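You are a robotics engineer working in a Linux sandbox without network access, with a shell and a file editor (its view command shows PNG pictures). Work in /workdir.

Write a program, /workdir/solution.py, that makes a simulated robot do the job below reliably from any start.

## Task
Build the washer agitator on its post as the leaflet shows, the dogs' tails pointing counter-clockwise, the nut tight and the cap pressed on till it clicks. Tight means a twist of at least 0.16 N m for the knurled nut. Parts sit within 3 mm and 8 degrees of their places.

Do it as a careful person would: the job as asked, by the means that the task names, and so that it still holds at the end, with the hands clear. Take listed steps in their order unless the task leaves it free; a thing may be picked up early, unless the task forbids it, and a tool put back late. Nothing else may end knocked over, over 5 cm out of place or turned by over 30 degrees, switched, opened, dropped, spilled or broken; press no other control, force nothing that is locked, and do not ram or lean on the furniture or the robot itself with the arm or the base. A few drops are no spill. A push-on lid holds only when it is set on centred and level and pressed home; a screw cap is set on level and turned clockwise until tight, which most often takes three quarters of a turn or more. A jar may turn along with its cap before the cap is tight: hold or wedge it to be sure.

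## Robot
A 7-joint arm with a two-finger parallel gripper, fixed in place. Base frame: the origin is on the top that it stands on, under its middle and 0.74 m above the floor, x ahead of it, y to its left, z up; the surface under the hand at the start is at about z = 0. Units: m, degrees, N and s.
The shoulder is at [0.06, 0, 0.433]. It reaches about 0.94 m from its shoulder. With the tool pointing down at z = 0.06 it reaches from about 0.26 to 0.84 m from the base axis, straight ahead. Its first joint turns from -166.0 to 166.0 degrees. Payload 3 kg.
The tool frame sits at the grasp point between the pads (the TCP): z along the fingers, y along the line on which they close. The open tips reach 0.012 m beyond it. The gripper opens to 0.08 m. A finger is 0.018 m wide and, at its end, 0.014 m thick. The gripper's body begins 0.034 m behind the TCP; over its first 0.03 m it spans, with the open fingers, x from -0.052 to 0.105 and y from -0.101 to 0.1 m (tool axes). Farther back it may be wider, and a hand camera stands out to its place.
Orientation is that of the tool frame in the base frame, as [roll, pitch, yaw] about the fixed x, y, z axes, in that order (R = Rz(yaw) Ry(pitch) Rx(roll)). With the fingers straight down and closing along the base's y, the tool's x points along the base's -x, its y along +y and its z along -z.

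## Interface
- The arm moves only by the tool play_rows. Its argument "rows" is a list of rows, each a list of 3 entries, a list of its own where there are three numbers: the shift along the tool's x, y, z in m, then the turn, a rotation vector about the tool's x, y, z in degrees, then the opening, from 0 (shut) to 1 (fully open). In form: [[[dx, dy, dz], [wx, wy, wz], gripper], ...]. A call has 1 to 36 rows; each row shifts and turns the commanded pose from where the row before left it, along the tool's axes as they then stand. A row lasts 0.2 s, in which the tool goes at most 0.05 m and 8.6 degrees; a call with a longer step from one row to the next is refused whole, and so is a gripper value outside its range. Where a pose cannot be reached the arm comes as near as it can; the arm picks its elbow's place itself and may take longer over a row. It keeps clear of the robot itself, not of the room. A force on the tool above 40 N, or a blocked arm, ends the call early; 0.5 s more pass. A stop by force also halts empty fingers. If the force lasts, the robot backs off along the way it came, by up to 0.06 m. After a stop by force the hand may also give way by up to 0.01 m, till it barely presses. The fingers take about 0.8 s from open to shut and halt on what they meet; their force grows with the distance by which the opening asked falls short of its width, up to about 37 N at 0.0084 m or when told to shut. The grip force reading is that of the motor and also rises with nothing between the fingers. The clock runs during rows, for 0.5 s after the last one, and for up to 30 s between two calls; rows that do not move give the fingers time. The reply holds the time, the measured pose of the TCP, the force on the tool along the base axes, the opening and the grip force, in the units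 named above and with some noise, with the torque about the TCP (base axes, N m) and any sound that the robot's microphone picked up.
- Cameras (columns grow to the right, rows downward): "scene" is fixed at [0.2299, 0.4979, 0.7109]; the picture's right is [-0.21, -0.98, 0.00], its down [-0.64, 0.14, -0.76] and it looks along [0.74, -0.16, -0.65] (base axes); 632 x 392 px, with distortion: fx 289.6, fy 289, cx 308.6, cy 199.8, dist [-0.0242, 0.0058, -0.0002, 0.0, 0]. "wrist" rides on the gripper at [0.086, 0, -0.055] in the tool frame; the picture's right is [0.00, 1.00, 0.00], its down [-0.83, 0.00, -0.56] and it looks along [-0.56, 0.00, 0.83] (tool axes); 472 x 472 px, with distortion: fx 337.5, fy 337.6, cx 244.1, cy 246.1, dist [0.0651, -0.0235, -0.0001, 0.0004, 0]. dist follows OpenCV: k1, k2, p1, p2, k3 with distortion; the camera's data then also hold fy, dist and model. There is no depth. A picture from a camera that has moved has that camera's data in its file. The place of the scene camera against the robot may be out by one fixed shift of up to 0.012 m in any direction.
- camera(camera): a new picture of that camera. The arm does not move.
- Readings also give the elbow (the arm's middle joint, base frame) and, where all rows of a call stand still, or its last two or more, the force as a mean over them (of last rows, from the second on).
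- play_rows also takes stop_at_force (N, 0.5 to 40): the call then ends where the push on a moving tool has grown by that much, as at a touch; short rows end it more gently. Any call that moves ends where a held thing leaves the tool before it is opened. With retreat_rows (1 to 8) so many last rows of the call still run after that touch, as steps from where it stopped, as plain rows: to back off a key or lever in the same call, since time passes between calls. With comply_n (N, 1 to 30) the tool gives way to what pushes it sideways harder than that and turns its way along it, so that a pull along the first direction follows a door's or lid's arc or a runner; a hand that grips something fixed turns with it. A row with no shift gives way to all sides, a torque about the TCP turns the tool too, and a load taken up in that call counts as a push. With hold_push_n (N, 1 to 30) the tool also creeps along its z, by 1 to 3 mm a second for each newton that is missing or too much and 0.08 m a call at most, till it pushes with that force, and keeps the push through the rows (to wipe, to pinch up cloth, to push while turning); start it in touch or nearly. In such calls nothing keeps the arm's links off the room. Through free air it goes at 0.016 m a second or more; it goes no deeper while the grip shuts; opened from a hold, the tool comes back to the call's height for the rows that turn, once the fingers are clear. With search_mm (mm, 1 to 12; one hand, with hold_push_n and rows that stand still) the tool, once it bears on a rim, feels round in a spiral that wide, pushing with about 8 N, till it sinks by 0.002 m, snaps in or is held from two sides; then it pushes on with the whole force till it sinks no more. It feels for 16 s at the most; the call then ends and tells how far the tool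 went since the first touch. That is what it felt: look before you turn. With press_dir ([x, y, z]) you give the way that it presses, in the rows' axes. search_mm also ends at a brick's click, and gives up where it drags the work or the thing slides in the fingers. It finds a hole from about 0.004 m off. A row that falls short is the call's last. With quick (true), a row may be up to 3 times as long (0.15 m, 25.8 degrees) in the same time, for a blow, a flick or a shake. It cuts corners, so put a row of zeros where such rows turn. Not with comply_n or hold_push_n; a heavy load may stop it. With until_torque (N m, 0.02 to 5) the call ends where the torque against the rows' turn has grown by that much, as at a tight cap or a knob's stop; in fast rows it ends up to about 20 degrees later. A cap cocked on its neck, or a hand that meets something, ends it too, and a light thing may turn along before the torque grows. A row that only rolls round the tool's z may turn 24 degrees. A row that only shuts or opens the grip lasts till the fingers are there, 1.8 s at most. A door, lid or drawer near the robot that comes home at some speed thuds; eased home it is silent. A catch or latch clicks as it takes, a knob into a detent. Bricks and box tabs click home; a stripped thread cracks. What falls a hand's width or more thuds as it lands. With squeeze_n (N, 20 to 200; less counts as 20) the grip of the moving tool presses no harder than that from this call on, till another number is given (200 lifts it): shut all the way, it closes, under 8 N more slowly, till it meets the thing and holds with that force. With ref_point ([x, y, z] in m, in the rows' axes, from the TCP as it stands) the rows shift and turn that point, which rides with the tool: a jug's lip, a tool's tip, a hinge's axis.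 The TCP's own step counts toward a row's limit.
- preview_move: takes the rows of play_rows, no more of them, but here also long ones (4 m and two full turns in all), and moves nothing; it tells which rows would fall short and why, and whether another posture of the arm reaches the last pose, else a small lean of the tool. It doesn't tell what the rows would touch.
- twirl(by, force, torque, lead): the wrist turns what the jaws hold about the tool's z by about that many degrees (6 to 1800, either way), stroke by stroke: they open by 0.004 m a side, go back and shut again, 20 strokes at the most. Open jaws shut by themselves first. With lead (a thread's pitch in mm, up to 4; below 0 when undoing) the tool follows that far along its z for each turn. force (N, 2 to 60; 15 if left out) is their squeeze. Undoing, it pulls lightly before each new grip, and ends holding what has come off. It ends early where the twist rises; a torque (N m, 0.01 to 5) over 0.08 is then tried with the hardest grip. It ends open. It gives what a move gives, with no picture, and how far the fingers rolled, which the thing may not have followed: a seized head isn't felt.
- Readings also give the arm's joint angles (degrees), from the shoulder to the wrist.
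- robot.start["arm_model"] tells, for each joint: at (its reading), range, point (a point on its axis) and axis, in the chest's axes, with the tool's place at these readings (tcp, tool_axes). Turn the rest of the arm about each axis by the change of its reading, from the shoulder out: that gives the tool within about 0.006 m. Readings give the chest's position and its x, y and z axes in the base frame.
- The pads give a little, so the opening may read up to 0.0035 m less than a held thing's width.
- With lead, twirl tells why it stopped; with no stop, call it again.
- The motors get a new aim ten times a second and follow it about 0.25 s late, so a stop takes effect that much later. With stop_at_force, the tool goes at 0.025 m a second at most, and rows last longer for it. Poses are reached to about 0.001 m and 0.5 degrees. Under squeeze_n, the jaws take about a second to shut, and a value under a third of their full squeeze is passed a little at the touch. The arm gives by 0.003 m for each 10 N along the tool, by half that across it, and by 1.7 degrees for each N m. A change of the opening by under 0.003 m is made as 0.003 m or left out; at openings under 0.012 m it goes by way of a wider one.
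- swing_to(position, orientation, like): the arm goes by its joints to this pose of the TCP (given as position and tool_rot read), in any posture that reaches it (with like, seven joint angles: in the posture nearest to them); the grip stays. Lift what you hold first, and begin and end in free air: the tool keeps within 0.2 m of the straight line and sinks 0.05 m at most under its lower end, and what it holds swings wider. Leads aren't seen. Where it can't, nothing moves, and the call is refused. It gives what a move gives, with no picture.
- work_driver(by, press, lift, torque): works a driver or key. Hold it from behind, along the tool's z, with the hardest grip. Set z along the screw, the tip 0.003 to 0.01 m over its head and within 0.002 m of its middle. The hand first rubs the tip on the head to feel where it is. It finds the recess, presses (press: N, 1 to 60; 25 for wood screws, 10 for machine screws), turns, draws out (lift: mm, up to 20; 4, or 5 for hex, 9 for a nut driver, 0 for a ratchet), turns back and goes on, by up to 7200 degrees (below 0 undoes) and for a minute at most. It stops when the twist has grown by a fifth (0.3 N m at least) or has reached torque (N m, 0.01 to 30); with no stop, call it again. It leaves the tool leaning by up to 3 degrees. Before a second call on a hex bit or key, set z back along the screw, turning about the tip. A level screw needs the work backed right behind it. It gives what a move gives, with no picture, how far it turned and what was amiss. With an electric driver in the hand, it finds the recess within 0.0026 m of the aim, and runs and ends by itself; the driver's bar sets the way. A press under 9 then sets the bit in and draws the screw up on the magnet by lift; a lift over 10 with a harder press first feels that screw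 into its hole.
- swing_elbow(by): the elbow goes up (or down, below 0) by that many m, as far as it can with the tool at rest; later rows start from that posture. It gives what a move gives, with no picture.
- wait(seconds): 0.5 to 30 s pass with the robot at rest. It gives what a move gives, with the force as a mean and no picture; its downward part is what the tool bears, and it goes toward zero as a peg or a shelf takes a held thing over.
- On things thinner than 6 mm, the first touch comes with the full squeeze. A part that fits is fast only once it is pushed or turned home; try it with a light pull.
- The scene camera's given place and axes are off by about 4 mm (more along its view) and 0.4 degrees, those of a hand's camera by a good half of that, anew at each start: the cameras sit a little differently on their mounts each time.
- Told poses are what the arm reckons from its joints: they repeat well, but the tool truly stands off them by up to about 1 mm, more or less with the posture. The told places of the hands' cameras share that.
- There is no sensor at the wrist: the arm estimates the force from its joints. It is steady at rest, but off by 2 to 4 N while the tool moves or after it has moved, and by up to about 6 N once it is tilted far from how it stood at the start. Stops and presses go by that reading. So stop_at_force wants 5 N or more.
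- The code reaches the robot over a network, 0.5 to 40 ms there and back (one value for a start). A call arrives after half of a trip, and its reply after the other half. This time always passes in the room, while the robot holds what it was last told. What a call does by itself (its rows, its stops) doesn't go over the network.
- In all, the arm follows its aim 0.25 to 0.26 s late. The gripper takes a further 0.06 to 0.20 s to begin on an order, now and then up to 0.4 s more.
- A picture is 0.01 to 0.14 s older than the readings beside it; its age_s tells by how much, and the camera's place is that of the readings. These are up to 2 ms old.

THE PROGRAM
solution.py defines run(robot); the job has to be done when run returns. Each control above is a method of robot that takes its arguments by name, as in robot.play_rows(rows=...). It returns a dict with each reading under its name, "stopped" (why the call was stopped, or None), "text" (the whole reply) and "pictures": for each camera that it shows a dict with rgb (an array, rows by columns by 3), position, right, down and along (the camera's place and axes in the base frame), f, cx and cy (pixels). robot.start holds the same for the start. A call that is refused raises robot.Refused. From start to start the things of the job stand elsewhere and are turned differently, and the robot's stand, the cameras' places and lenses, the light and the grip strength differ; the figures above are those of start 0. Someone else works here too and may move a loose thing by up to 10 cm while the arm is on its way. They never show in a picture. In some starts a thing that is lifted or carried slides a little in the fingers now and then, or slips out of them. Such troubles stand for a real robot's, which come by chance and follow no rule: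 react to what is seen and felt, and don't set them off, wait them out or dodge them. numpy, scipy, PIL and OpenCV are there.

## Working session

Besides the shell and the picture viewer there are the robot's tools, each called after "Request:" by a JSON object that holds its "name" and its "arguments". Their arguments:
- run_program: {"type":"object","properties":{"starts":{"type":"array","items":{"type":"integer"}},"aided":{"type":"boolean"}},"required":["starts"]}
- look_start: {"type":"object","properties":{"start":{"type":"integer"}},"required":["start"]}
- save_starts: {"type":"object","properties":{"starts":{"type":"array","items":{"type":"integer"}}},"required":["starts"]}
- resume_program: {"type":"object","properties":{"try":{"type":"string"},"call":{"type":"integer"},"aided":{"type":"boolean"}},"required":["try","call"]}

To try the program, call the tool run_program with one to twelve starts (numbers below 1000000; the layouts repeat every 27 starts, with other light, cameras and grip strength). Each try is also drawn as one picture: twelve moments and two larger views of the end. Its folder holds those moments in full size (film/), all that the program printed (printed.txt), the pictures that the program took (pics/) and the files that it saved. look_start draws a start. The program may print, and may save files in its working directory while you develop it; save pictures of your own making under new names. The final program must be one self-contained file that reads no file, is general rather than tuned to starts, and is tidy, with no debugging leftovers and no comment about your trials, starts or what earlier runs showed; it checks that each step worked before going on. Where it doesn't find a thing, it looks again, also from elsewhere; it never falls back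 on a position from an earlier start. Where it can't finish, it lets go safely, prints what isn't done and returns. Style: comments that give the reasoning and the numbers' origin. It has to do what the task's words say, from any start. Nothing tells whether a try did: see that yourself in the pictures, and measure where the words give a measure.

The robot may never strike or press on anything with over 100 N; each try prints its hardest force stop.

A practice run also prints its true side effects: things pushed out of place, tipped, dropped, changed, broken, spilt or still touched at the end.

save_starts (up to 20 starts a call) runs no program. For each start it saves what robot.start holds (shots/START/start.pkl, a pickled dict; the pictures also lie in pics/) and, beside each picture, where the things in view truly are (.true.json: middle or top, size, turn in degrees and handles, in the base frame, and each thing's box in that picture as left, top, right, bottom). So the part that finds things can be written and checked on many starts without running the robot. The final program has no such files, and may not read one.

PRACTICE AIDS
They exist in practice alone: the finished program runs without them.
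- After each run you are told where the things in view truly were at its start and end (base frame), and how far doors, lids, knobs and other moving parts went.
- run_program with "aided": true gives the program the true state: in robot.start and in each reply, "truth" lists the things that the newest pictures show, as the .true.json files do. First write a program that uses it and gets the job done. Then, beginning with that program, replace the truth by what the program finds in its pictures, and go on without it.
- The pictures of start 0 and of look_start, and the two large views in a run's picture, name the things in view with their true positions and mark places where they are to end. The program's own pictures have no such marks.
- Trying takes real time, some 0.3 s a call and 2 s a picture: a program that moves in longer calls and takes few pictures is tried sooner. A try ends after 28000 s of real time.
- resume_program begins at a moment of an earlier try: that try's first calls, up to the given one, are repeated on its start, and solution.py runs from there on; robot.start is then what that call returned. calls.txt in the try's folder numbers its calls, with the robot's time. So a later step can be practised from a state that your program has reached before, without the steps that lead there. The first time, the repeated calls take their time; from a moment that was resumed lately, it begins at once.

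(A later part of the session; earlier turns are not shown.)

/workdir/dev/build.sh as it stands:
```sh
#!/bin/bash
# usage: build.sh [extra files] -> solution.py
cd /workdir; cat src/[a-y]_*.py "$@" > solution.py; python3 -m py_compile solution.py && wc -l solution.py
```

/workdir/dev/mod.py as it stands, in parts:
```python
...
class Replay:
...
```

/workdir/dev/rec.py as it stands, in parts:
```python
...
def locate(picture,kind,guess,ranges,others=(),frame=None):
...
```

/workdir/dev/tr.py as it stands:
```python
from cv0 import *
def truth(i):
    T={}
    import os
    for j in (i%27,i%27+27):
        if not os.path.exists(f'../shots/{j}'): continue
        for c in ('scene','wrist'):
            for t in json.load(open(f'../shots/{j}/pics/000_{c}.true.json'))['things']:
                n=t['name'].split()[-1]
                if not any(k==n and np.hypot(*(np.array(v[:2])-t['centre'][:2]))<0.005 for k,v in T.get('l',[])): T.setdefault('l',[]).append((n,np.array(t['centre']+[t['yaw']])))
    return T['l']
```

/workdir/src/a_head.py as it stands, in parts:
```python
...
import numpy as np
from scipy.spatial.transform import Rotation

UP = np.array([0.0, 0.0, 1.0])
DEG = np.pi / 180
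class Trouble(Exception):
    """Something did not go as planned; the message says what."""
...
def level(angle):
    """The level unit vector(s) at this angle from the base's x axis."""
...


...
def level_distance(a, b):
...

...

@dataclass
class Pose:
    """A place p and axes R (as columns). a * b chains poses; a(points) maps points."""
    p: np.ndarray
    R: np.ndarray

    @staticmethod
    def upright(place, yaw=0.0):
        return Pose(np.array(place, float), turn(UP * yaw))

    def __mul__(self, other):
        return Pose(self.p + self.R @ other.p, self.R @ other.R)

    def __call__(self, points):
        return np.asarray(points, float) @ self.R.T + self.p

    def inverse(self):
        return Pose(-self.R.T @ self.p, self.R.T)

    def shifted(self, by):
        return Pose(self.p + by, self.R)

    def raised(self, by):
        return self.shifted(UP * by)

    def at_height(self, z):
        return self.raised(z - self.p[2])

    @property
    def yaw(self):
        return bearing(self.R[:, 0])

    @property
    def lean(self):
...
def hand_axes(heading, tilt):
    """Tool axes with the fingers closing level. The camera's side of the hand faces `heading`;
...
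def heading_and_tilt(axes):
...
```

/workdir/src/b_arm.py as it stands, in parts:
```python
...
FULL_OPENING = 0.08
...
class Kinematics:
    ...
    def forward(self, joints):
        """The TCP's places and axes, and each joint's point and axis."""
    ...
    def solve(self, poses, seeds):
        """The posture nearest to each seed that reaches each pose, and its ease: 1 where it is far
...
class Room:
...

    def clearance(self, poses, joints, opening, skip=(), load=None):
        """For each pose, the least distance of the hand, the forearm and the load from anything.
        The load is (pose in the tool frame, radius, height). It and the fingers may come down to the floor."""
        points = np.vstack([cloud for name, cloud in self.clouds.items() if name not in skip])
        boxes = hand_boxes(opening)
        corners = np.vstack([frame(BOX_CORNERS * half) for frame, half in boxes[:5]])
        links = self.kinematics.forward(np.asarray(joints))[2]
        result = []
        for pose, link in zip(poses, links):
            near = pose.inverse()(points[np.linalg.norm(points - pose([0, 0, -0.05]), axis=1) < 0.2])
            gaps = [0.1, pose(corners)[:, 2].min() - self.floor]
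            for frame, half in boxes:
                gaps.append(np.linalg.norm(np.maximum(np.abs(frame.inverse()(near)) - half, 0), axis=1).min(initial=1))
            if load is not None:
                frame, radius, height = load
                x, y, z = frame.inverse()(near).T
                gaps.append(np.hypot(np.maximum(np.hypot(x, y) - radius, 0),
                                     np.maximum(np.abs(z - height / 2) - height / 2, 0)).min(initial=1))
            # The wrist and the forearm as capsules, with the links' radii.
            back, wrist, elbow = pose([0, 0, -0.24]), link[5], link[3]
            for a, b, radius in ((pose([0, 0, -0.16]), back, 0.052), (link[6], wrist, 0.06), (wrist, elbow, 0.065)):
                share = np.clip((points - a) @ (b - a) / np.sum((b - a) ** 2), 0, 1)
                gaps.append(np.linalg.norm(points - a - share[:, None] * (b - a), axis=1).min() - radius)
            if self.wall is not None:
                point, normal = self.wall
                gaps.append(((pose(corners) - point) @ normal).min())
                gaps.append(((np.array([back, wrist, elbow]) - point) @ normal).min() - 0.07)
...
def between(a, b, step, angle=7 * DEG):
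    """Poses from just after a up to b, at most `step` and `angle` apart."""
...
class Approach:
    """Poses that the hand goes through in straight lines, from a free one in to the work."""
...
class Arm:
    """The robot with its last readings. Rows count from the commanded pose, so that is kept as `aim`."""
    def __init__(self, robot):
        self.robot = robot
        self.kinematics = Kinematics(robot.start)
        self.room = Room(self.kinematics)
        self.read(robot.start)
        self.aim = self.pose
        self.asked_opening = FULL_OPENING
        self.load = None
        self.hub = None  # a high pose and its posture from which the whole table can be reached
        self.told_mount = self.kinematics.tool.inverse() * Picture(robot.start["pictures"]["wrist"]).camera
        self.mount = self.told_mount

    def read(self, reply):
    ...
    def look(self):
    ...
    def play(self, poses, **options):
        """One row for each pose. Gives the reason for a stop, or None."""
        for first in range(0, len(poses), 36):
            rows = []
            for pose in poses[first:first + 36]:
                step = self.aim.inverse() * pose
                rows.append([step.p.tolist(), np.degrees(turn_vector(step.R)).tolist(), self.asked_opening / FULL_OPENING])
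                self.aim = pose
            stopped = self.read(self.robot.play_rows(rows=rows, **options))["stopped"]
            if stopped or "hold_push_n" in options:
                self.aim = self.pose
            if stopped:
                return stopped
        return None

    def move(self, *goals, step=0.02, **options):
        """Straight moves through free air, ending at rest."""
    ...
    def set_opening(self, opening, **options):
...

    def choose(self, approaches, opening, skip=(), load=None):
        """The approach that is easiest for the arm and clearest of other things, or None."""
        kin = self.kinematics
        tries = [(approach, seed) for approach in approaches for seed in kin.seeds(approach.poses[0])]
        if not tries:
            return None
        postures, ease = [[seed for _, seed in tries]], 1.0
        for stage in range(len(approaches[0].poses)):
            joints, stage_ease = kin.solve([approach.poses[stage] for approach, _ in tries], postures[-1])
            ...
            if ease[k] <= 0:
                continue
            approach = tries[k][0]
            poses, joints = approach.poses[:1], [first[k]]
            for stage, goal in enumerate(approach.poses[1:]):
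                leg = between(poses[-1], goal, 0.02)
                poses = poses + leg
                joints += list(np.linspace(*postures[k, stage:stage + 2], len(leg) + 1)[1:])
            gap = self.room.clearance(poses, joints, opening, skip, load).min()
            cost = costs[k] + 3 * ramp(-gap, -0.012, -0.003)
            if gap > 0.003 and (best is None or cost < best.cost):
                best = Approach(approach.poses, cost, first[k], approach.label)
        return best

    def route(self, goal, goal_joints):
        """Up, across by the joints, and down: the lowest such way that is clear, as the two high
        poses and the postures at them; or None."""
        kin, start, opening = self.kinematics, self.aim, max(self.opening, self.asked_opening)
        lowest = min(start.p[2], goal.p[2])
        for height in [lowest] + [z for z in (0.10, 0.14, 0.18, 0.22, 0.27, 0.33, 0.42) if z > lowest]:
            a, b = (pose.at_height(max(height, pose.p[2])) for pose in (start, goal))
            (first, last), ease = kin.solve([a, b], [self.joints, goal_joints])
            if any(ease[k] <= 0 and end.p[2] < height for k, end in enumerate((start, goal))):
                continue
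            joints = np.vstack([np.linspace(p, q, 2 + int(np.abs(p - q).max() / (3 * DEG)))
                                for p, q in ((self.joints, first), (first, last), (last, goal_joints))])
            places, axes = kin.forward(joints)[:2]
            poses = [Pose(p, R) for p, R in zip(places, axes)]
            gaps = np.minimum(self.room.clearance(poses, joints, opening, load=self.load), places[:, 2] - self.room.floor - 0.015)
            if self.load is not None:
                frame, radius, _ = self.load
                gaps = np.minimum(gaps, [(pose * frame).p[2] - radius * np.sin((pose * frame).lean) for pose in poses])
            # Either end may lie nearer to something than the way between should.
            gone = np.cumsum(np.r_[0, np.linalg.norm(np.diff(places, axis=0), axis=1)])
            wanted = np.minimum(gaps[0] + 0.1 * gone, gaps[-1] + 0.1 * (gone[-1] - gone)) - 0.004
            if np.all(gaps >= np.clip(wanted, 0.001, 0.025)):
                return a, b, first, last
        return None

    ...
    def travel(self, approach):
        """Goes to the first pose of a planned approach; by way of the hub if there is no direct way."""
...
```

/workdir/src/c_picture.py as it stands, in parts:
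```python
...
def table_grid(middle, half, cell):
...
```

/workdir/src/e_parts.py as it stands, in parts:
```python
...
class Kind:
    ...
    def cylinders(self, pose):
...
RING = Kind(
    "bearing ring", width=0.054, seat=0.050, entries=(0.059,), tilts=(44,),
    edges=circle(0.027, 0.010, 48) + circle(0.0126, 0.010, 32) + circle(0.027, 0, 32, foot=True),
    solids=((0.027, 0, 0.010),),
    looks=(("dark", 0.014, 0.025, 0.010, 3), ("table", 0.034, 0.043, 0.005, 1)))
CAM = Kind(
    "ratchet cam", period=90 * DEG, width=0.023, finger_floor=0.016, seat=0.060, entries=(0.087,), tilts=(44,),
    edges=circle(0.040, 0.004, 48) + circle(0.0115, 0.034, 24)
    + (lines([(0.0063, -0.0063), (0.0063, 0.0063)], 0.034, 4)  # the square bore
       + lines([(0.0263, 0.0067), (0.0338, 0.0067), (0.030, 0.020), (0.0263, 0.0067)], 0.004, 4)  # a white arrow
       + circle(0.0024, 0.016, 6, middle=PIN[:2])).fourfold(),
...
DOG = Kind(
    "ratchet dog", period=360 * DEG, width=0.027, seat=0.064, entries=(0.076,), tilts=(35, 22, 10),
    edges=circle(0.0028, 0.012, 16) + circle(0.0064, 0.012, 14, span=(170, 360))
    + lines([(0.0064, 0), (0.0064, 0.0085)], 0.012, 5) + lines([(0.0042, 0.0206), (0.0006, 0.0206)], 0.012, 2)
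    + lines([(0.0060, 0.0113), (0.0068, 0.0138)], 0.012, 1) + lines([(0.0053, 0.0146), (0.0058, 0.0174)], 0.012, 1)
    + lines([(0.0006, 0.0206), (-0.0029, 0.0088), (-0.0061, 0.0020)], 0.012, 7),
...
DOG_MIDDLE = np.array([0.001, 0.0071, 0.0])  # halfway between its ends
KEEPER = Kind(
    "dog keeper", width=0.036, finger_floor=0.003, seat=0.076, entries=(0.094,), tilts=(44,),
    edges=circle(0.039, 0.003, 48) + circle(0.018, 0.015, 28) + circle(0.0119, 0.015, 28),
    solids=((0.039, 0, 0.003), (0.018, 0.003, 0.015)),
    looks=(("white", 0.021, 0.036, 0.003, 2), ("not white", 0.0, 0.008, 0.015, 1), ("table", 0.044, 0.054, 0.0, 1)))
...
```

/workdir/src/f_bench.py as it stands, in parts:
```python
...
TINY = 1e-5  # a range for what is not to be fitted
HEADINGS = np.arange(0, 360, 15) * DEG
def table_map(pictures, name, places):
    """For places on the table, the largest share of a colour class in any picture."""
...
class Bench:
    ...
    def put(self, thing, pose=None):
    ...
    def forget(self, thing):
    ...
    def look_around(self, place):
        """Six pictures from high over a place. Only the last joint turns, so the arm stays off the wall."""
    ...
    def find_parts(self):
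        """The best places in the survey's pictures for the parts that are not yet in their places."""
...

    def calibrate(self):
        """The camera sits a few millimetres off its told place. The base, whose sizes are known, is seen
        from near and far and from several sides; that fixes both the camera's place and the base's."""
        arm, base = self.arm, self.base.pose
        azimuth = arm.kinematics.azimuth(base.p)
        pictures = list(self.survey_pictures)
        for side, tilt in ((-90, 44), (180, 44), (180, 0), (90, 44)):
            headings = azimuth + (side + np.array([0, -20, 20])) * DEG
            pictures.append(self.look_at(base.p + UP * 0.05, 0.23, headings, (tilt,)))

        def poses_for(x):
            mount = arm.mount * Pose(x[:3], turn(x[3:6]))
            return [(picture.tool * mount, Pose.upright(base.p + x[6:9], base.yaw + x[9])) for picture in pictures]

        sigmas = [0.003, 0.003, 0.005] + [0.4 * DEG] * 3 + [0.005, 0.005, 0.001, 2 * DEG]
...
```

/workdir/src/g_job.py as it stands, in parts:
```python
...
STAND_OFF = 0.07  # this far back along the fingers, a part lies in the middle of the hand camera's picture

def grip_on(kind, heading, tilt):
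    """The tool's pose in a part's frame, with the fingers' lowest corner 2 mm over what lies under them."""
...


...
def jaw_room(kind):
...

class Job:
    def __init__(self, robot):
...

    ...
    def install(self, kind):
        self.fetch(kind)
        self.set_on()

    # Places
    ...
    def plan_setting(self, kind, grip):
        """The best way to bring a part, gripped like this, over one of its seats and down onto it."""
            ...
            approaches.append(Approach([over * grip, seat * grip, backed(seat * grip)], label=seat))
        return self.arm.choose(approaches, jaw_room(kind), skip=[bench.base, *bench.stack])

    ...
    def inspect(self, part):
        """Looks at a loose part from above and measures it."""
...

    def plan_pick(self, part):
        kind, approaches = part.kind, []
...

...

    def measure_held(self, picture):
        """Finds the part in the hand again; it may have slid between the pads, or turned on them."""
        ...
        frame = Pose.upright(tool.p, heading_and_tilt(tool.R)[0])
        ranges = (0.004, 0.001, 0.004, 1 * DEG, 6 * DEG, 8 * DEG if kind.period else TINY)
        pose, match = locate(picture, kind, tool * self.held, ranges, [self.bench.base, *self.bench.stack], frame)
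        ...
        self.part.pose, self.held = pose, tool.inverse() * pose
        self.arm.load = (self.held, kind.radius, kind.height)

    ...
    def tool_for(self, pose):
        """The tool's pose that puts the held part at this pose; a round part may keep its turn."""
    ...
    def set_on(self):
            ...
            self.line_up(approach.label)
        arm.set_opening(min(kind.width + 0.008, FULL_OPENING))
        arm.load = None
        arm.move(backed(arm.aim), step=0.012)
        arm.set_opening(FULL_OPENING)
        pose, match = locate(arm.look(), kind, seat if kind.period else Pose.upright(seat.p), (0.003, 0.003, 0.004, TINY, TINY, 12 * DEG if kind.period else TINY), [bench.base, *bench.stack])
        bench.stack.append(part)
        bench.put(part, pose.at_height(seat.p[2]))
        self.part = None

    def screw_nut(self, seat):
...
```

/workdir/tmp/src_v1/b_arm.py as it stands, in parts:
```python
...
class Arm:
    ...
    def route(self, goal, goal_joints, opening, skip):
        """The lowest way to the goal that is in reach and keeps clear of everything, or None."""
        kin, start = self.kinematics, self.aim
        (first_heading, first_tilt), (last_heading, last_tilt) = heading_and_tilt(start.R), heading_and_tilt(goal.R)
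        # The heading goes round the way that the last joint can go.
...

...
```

View /workdir/tmp/m2.png

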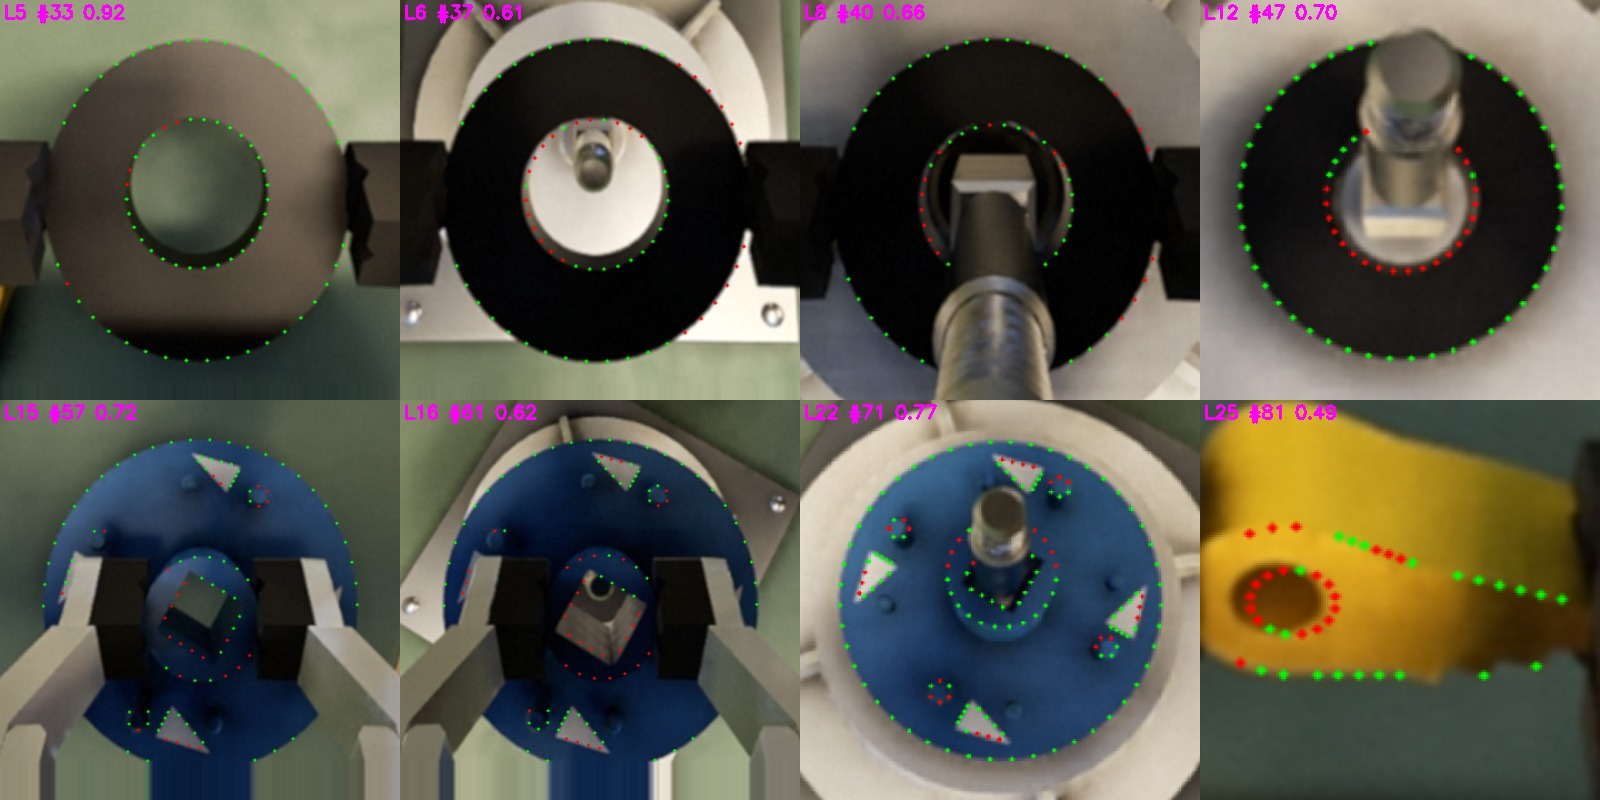

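```bash
cd /workdir; python3 - <<'EOF'
s=open('src/g_job.py').read()
a=s.index('def grip_on'); b=s.index('class Job')
s=s[:a]+'''@dataclass
class Grip:
    """A way to hold a part: the tool's pose in the part's frame, and the width between the pads."""
    tool: Pose
    width: float
    cost: float = 0.0

    @property
    def room(self):
        return min(self.width + 0.018, FULL_OPENING)

    def approach(self, pose, cost=0.0):
        return Approach([backed(pose * self.tool), pose * self.tool], self.cost + cost, label=(self, pose))


def grip_on(kind, heading, tilt, cost=0.0):
    """A grip with the fingers' lowest corner 2 mm over what lies under them."""
    corner = 0.009 * abs(np.sin(tilt)) + 0.012 * np.cos(tilt)
    middle, width = np.zeros(3), kind.width
    if kind is DOG and abs(np.cos(heading)) > 0.5:
        middle = DOG_MIDDLE
    elif kind is DOG:
        width = 0.0128  # across its round end
    elif kind in (RING, CAM, KEEPER):
        middle = -0.002 * level(heading)  # short of the bore, so that the hand's body passes the post with more room
    return Grip(Pose(middle + UP * (kind.finger_floor + 0.002 + corner), hand_axes(heading, tilt)), width, cost)


def backed(pose, by=STAND_OFF):
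    return pose.shifted(-by * pose.R[:, 2])


'''+s[b:]
s=s.replace('''        self.fetch(kind)
        self.set_on()
''','''        for _ in range(5):
            try:
                self.fetch(kind)
                self.set_on()
                return
            except Trouble as trouble:
                if self.part is not None:
                    raise
                self.recover()
        raise Trouble("too many tries")

    def recover(self):
        arm, bench = self.arm, self.bench
        arm.set_opening(max(arm.asked_opening, 0.045))
        arm.move(backed(arm.aim, 0.04), step=0.012)
        arm.set_opening(FULL_OPENING)
        bench.survey_pictures = bench.look_around(bench.base.pose.p)
        bench.find_parts()
''')
s=s.replace("jaw_room(kind), skip=[bench.base, *bench.stack])","kind.width + 0.008, skip=[bench.base, *bench.stack])")
a=s.index('    def plan_pick'); b=s.index('    def measure_held')
s=s[:a]+'''    def grips_for_setting(self, kind):
        """The grips with which a part of this kind can be brought to its place."""
        grips = [grip_on(kind, heading, tilt * DEG, 0.3 * rank) for rank, tilt in enumerate(kind.tilts)
                 for heading in ([np.pi] if kind is DOG else HEADINGS)]
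        if kind is not DOG:
            return grips
        # A dog's grip has the camera toward the post, so the pin decides how the arm must stand.
        plans = [(grip, self.plan_setting(kind, grip.tool)) for grip in grips]
        return [Grip(grip.tool, grip.width, grip.cost + plan.cost) for grip, plan in plans if plan]

    def plan_pick(self, part, grips, poses=None):
        approaches = [grip.approach(pose) for grip in grips for pose in poses or [part.pose]]
        return self.arm.choose(approaches, grips[0].room, skip=[part]) if grips else None

    def fetch(self, kind):
        bench = self.bench
        part = min((thing for thing in bench.loose if thing.kind is kind), key=lambda thing: level_distance(thing.pose.p, bench.base.pose.p))
        self.inspect(part)
        grips = self.grips_for_setting(kind)
        approach = self.plan_pick(part, grips)
        if approach is None or approach.cost > 6:
            self.relocate(part, grips)
            self.inspect(part)
            approach = self.plan_pick(part, grips)
        if approach is None:
            raise Trouble(f"there is no way to grip the {kind.name}")
        self.pick(part, approach)

    def relocate(self, part, final_grips):
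        """Sets a part down in a free place, turned so that it can be taken with one of the final grips."""
        arm, bench, kind = self.arm, self.bench, part.kind
        headings = np.arange(4) * 90 * DEG if kind is DOG else HEADINGS
        pick = self.plan_pick(part, [grip_on(kind, heading, tilt * DEG) for heading in headings for tilt in (0, 20, 35, 48)])
        if pick is None:
            raise Trouble(f"there is no way to grip the {kind.name}")
        grip, options = pick.label[0], []
        for spot in bench.free_spots(part):
            for yaw in HEADINGS[::2]:
                pose = Pose.upright(spot, yaw)
                down = self.plan_pick(part, [grip], [pose])
                again = down and (self.plan_pick(part, final_grips, [pose]) if kind is DOG else down)
                if again:
                    options.append((down.cost + again.cost, pose))
            if options:
                break
        if not options:
            raise Trouble(f"there is no free place for the {kind.name}")
        self.pick(part, pick)
        self.put_down(min(options, key=lambda option: option[0])[1])

    def put_down(self, pose):
        arm, bench, part = self.arm, self.bench, self.part
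        tool = pose * self.held.inverse()
        approach = arm.choose([Approach([tool.raised(0.04), tool, backed(tool)])], arm.opening + 0.012)
        if approach is None:
            raise Trouble(f"there is no way to set the {part.kind.name} down")
        arm.travel(approach)
        self.measure_held(arm.look())
        arm.play(between(arm.aim, self.tool_for(pose.raised(-0.002)), 0.004), stop_at_force=5)
        self.let_go()
        bench.loose.append(part)
        bench.put(part, pose)

    def let_go(self):
        arm = self.arm
        arm.set_opening(min(arm.opening + 0.010, FULL_OPENING))
        arm.load = self.part = None
        arm.move(backed(arm.aim), step=0.012)
        arm.set_opening(FULL_OPENING)

    def check_place(self, part):
        """Measures a loose part from close by; it may have been moved since it was last seen."""
        kind = part.kind
        pose, match = locate(self.arm.look(), kind, part.pose, (0.004, 0.004, TINY, TINY, TINY, 12 * DEG if kind.period else TINY), [self.bench.base])
        if match < 0.3:
            raise Trouble(f"the {kind.name} is not where it was")
        self.bench.put(part, pose)

    def pick(self, part, approach):
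        arm, bench, kind, grip = self.arm, self.bench, part.kind, approach.label[0]
        arm.set_opening(grip.room)
        arm.travel(approach)
        self.check_place(part)
        arm.move(backed(part.pose * grip.tool), backed(part.pose * grip.tool, 0.035), step=0.015)
        arm.move(part.pose * grip.tool, step=0.005, stop_at_force=8)
        self.check_place(part)
        held = arm.pose.inverse() * part.pose
        arm.set_opening(0.0)
        if abs(arm.opening - grip.width) > 0.005:
            raise Trouble(f"the fingers did not close on the {kind.name}")
        bench.forget(part)
        self.part, self.held = part, held
        arm.move(arm.aim.raised(0.012), backed(arm.aim.raised(0.012), 0.04), step=0.012)
        self.measure_held(arm.look())

'''+s[b:]
s=s.replace("ranges = (0.004, 0.001, 0.004,","ranges = (0.004, 0.0025, 0.004,")
s=s.replace('''        arm.set_opening(min(kind.width + 0.008, FULL_OPENING))
        arm.load = None
        arm.move(backed(arm.aim), step=0.012)
        arm.set_opening(FULL_OPENING)
''','''        self.let_go()
''').replace('''        bench.put(part, pose.at_height(seat.p[2]))
        self.part = None
''','''        bench.put(part, pose.at_height(seat.p[2]))
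''')
open('src/g_job.py','w').write(s)
s=open('src/f_bench.py').read()
s=s.replace('''    def calibrate(self):''','''    def free_spots(self, part):
        """Places on the table with room round them, at an easy distance for the arm; the best first."""
        cell, kin = 0.01, self.arm.kinematics
        places = table_grid(self.base.pose.p, 0.45, cell)
        bare = table_map(self.survey_pictures, "table", places) > 0.6
        to_edge = cv2.distanceTransform(bare.astype(np.uint8), cv2.DIST_L2, 5) * cell
        others = np.vstack([cloud for name, cloud in self.arm.room.clouds.items() if name is not part])
        to_others = cKDTree(others[:, :2]).query(places[..., :2])[0]
        reach = np.linalg.norm(places - kin.shoulder * [1, 1, 0], axis=-1)
        score = (1 + np.minimum(to_others, 0.13) - 0.3 * np.maximum(np.abs(reach - 0.56) - 0.1, 0)
                 - 0.03 * np.linalg.norm(places - part.pose.p, axis=-1))
        score *= (to_edge > part.kind.radius + 0.02) & (to_others > part.kind.radius + 0.03)
        spots = []
        while len(spots) < 4 and score.max() > 0:
            spots.append(places[np.unravel_index(np.argmax(score), score.shape)] + UP * self.base.pose.p[2])
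            score *= np.linalg.norm(places - spots[-1], axis=-1) > 0.07
        return spots

    def calibrate(self):''')
open('src/f_bench.py','w').write(s)
s=open('src/a_head.py').read()
s=s.replace("from scipy.spatial.transform","from scipy.spatial import cKDTree\nfrom scipy.spatial.transform")
open('src/a_head.py','w').write(s)
EOF
dev/build.sh dev/rec.py
```

```text
1333 solution.py
```

Request:
{"name": "run_program", "arguments": {"starts": [1], "aided": true}}

```text
start 1: the program ran to its end; ended at 121 s after 85 calls; force stops 0; side effects: agitator dog is still touched; picture: runs/017_start1/film.png
truly, at the start (base frame, m): bearing ring middle [0.779, 0.159, 0.005], turned 9.0 degrees; ratchet cam middle [0.505, 0.199, 0.017], turned -9.0 degrees; ratchet dog middle [0.887, 0.116, 0.006], turned 137.0 degrees; ratchet dog middle [0.728, 0.096, 0.006], turned -177.0 degrees; ratchet dog middle [0.831, 0.047, 0.006], turned 39.0 degrees; ratchet dog middle [0.725, -0.052, 0.006], turned -120.0 degrees; dog keeper middle [0.597, -0.145, 0.008], turned 66.0 degrees; spiral auger middle [0.378, 0.007, 0.041], turned -111.0 degrees; knurled nut middle [0.696, 0.0, 0.01], turned 126.0 degrees; agitator cap middle [0.38, 0.219, 0.016], turned -161.0 degrees; leaflet middle [0.565, -0.328, 0.133], turned -178.0 degrees
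truly, at the end (base frame, m): ratchet cam middle [0.54, 0.03, 0.077], turned 0.0 degrees; ratchet dog middle [0.887, 0.116, 0.006], turned 137.0 degrees; ratchet dog middle [0.541, 0.024, 0.39], turned 2.0 degrees; ratchet dog middle [0.831, 0.047, 0.006], turned 39.0 degrees; ratchet dog middle [0.725, -0.052, 0.006], turned -120.0 degrees; dog keeper middle [0.597, -0.145, 0.008], turned 66.0 degrees; spiral auger middle [0.378, 0.007, 0.041], turned -111.0 degrees; knurled nut middle [0.696, 0.0, 0.01], turned 126.0 degrees; agitator cap middle [0.38, 0.219, 0.016], turned -161.0 degrees
   arm.travel(approach)
    ~~~~~~~~~~^^^^^^^^^^
  File "solution.py", line 417, in travel
    raise Trouble("there is no clear way for the arm")
<run_path>.Trouble: there is no clear way for the arm

calls 86 real 83 cpu 13
```

```bash
cd /workdir; cat > dev/rp.py <<'EOF'
# replay a recorded run through the current sources: python3 rp.py RUN [patch.py]
import sys,os
os.environ['REPLAY']='1'
from mod import *
import mod
G=vars(mod)
if len(sys.argv)>2: exec(open(sys.argv[2]).read(),G)
exec(compile(open('/workdir/dev/rec.py').read(),'rec','exec'),G)
r=Replay(sys.argv[1]); os.makedirs('/workdir/tmp/rp',exist_ok=True); os.chdir('/workdir/tmp/rp')
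G['run'](r)
EOF
cd dev; cat > p1.py <<'EOF'
_r=Arm.route
def route(self,goal,gj):
    w=_r(self,goal,gj)
    if w is None:
        print('noroute',goal.p,np.degrees(heading_and_tilt(goal.R)),np.degrees(self.joints).round(),np.degrees(gj).round())
        kin=self.kinematics
        for h in (0.14,0.18,0.22,0.3):
            q,e=kin.solve([goal.at_height(h)],[gj]); print(h,np.degrees(q).round(),e, self.room.clearance([goal.at_height(h)],q,0.03,load=self.load))
        print(self.room.clearance([goal],[gj],0.03,load=self.load),self.room.clearance([goal],[gj],0.03))
    return w
Arm.route=route
EOF
python3 rp.py 017 p1.py
```

```text
noroute [0.5687 0.0378 0.1042] [179.5717   9.996 ] [   8.   52.   -0.  102.   -2.   17. -174.] [  4.  33.   0. 125.   2.  31.   3.]
0.14 [[  4.  28.   0. 127.   2.  35.   3.]] [1.] [0.0023]
0.18 [[  4.  23.   0. 128.   2.  39.   3.]] [1.] [0.0227]
0.22 [[  4.  18.   0. 128.   1.  44.   3.]] [1.] [0.0627]
0.3 [[  4.   9.   0. 126.   1.  55.   4.]] [1.] [0.1]
[0.] [0.0074]
noroute [0.5687 0.0378 0.1042] [179.5717   9.996 ] [  5.  -9.  -2. 134.  -0.  56.   0.] [  4.  33.   0. 125.   2.  31.   3.]
0.14 [[  4.  28.   0. 127.   2.  35.   3.]] [1.] [0.0023]
0.18 [[  4.  23.   0. 128.   2.  39.   3.]] [1.] [0.0227]
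0.22 [[  4.  18.   0. 128.   1.  44.   3.]] [1.] [0.0627]
0.3 [[  4.   9.   0. 126.   1.  55.   4.]] [1.] [0.1]
[0.] [0.0074]
rec", line 47, in g
  File "all", line 1060, in install
  File "rec", line 47, in g
  File "all", line 1241, in set_on
  File "all", line 417, in travel
mod.Trouble: there is no clear way for the arm

calls 86 real 12 cpu 15
```

```bash
cd /workdir; python3 - <<'EOF'
s=open('src/b_arm.py').read()
s=s.replace('''        The load is (pose in the tool frame, radius, height). It and the fingers may come down to the floor."""''','''        The load is a list of cylinders in the tool frame. It and the fingers may come down to the floor."""''')
s=s.replace('''            if load is not None:
                frame, radius, height = load
                x, y, z = frame.inverse()(near).T
                gaps.append(np.hypot(np.maximum(np.hypot(x, y) - radius, 0),
                                     np.maximum(np.abs(z - height / 2) - height / 2, 0)).min(initial=1))
''','''            for frame, radius, low, high in load:
                x, y, z = frame.inverse()(near).T
                gaps.append(np.hypot(np.maximum(np.hypot(x, y) - radius, 0), z - np.clip(z, low, high)).min(initial=1))
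''').replace("opening, skip=(), load=None):\n        \"\"\"For each","opening, skip=(), load=()):\n        \"\"\"For each")
s=s.replace("def choose(self, approaches, opening, skip=(), load=None):","def choose(self, approaches, opening, skip=()):").replace("clearance(poses, joints, opening, skip, load).min()","clearance(poses, joints, opening, skip).min()")
s=s.replace("self.load = None","self.load = ()")
a=s.index("            joints = np.vstack([np.linspace(p, q, 2 +"); b=s.index("        return None\n\n    def swing_along")
s=s[:a]+'''            # The straight legs are known to a millimetre; the swing only as well as the arm's model.
            legs = ((first, last, 0.018), (self.joints, first, 0.002), (last, goal_joints, 0.002))
            if all(self.least_gap(p, q) > margin for p, q, margin in legs):
                return a, b, first, last
'''+s[b:]
s=s.replace("        kin, start, opening = self.kinematics, self.aim, max(self.opening, self.asked_opening)\n","        kin, start = self.kinematics, self.aim\n")
s=s.replace('''    def route(self''','''    def least_gap(self, first, last):
        """How near the arm and its load come to anything between two postures."""
        joints = np.linspace(first, last, 2 + int(np.abs(last - first).max() / (2 * DEG)))
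        poses = [Pose(p, R) for p, R in zip(*self.kinematics.forward(joints)[:2])]
        lowest = [pose.p[2] - 0.015 for pose in poses]
        lowest += [(pose * frame).p[2] - radius * np.sin((pose * frame).lean) for pose in poses for frame, radius, _, _ in self.load[:1]]
        gaps = self.room.clearance(poses, joints, max(self.opening, self.asked_opening), load=self.load)
        return min(gaps.min(), min(lowest) - self.room.floor)

    def route(self''')
open('src/b_arm.py','w').write(s)
s=open('src/g_job.py').read()
s=s.replace("self.arm.load = (self.held, kind.radius, kind.height)","self.arm.load = kind.cylinders(self.held)").replace("arm.load = self.part = None","arm.load, self.part = (), None")
open('src/g_job.py','w').write(s)
EOF
dev/build.sh dev/rec.py
```

```text
1331 solution.py
```

Request:
{"name": "run_program", "arguments": {"starts": [1], "aided": true}}

```text
start 1: the program ran to its end; ended at 361 s after 258 calls; force stops 0; side effects: none; picture: runs/018_start1/film.png
truly, at the start (base frame, m): bearing ring middle [0.779, 0.159, 0.005], turned 9.0 degrees; ratchet cam middle [0.505, 0.199, 0.017], turned -9.0 degrees; ratchet dog middle [0.887, 0.116, 0.006], turned 137.0 degrees; ratchet dog middle [0.728, 0.096, 0.006], turned -177.0 degrees; ratchet dog middle [0.831, 0.047, 0.006], turned 39.0 degrees; ratchet dog middle [0.725, -0.052, 0.006], turned -120.0 degrees; dog keeper middle [0.597, -0.145, 0.008], turned 66.0 degrees; spiral auger middle [0.378, 0.007, 0.041], turned -111.0 degrees; knurled nut middle [0.696, 0.0, 0.01], turned 126.0 degrees; agitator cap middle [0.38, 0.219, 0.016], turned -161.0 degrees; leaflet middle [0.565, -0.328, 0.133], turned -178.0 degrees
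truly, at the end (base frame, m): ratchet cam middle [0.54, 0.031, 0.077], turned 0.0 degrees; ratchet dog middle [0.887, 0.116, 0.006], turned 137.0 degrees; ratchet dog middle [0.567, 0.038, 0.07], turned 2.0 degrees; ratchet dog middle [0.532, 0.06, 0.07], turned 88.0 degrees; ratchet dog middle [0.547, 0.002, 0.07], turned -92.0 degrees; dog keeper middle [0.597, -0.145, 0.008], turned 66.0 degrees; spiral auger middle [0.378, 0.007, 0.041], turned -111.0 degrees; knurled nut middle [0.696, 0.0, 0.01], turned 126.0 degrees; agitator cap middle [0.38, 0.219, 0.016], turned -161.0 degrees
n.py", line 1317, in g
    try: return f(self,*a,**k)
                ~^^^^^^^^^^^^^
  File "solution.py", line 1064, in install
    raise Trouble("too many tries")
<run_path>.Trouble: too many tries

calls 259 real 235 cpu 32
```

```bash
cd /workdir; ls; ls runs | tail -5; wc -l src/*; grep -n 'TROUBLE\|^install\|^relocate' runs/018_start1/notes.txt | head -40
```

```text
__pycache__
dev
pics
runs
shots
solution.py
src
start0
tmp
014_start1
015_start1
016_start1
017_start1
018_start1
  110 src/a_head.py
  311 src/b_arm.py
  137 src/c_picture.py
  150 src/d_fit.py
  113 src/e_parts.py
  179 src/f_bench.py
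  270 src/g_job.py
 1270 total
17:install bearing ring
49:install ratchet cam
81:install ratchet dog
113:install ratchet dog
145:install ratchet dog
151:relocate ratchet dog 
200:install ratchet dog
204:relocate ratchet dog 
205:TROUBLE in relocate: there is no way to grip the ratchet dog
220:relocate ratchet dog 
221:TROUBLE in relocate: there is no way to grip the ratchet dog
236:relocate ratchet dog 
237:TROUBLE in relocate: there is no way to grip the ratchet dog
252:relocate ratchet dog 
253:TROUBLE in relocate: there is no way to grip the ratchet dog
268:relocate ratchet dog 
269:TROUBLE in relocate: there is no way to grip the ratchet dog
281:TROUBLE in install: too many tries
```

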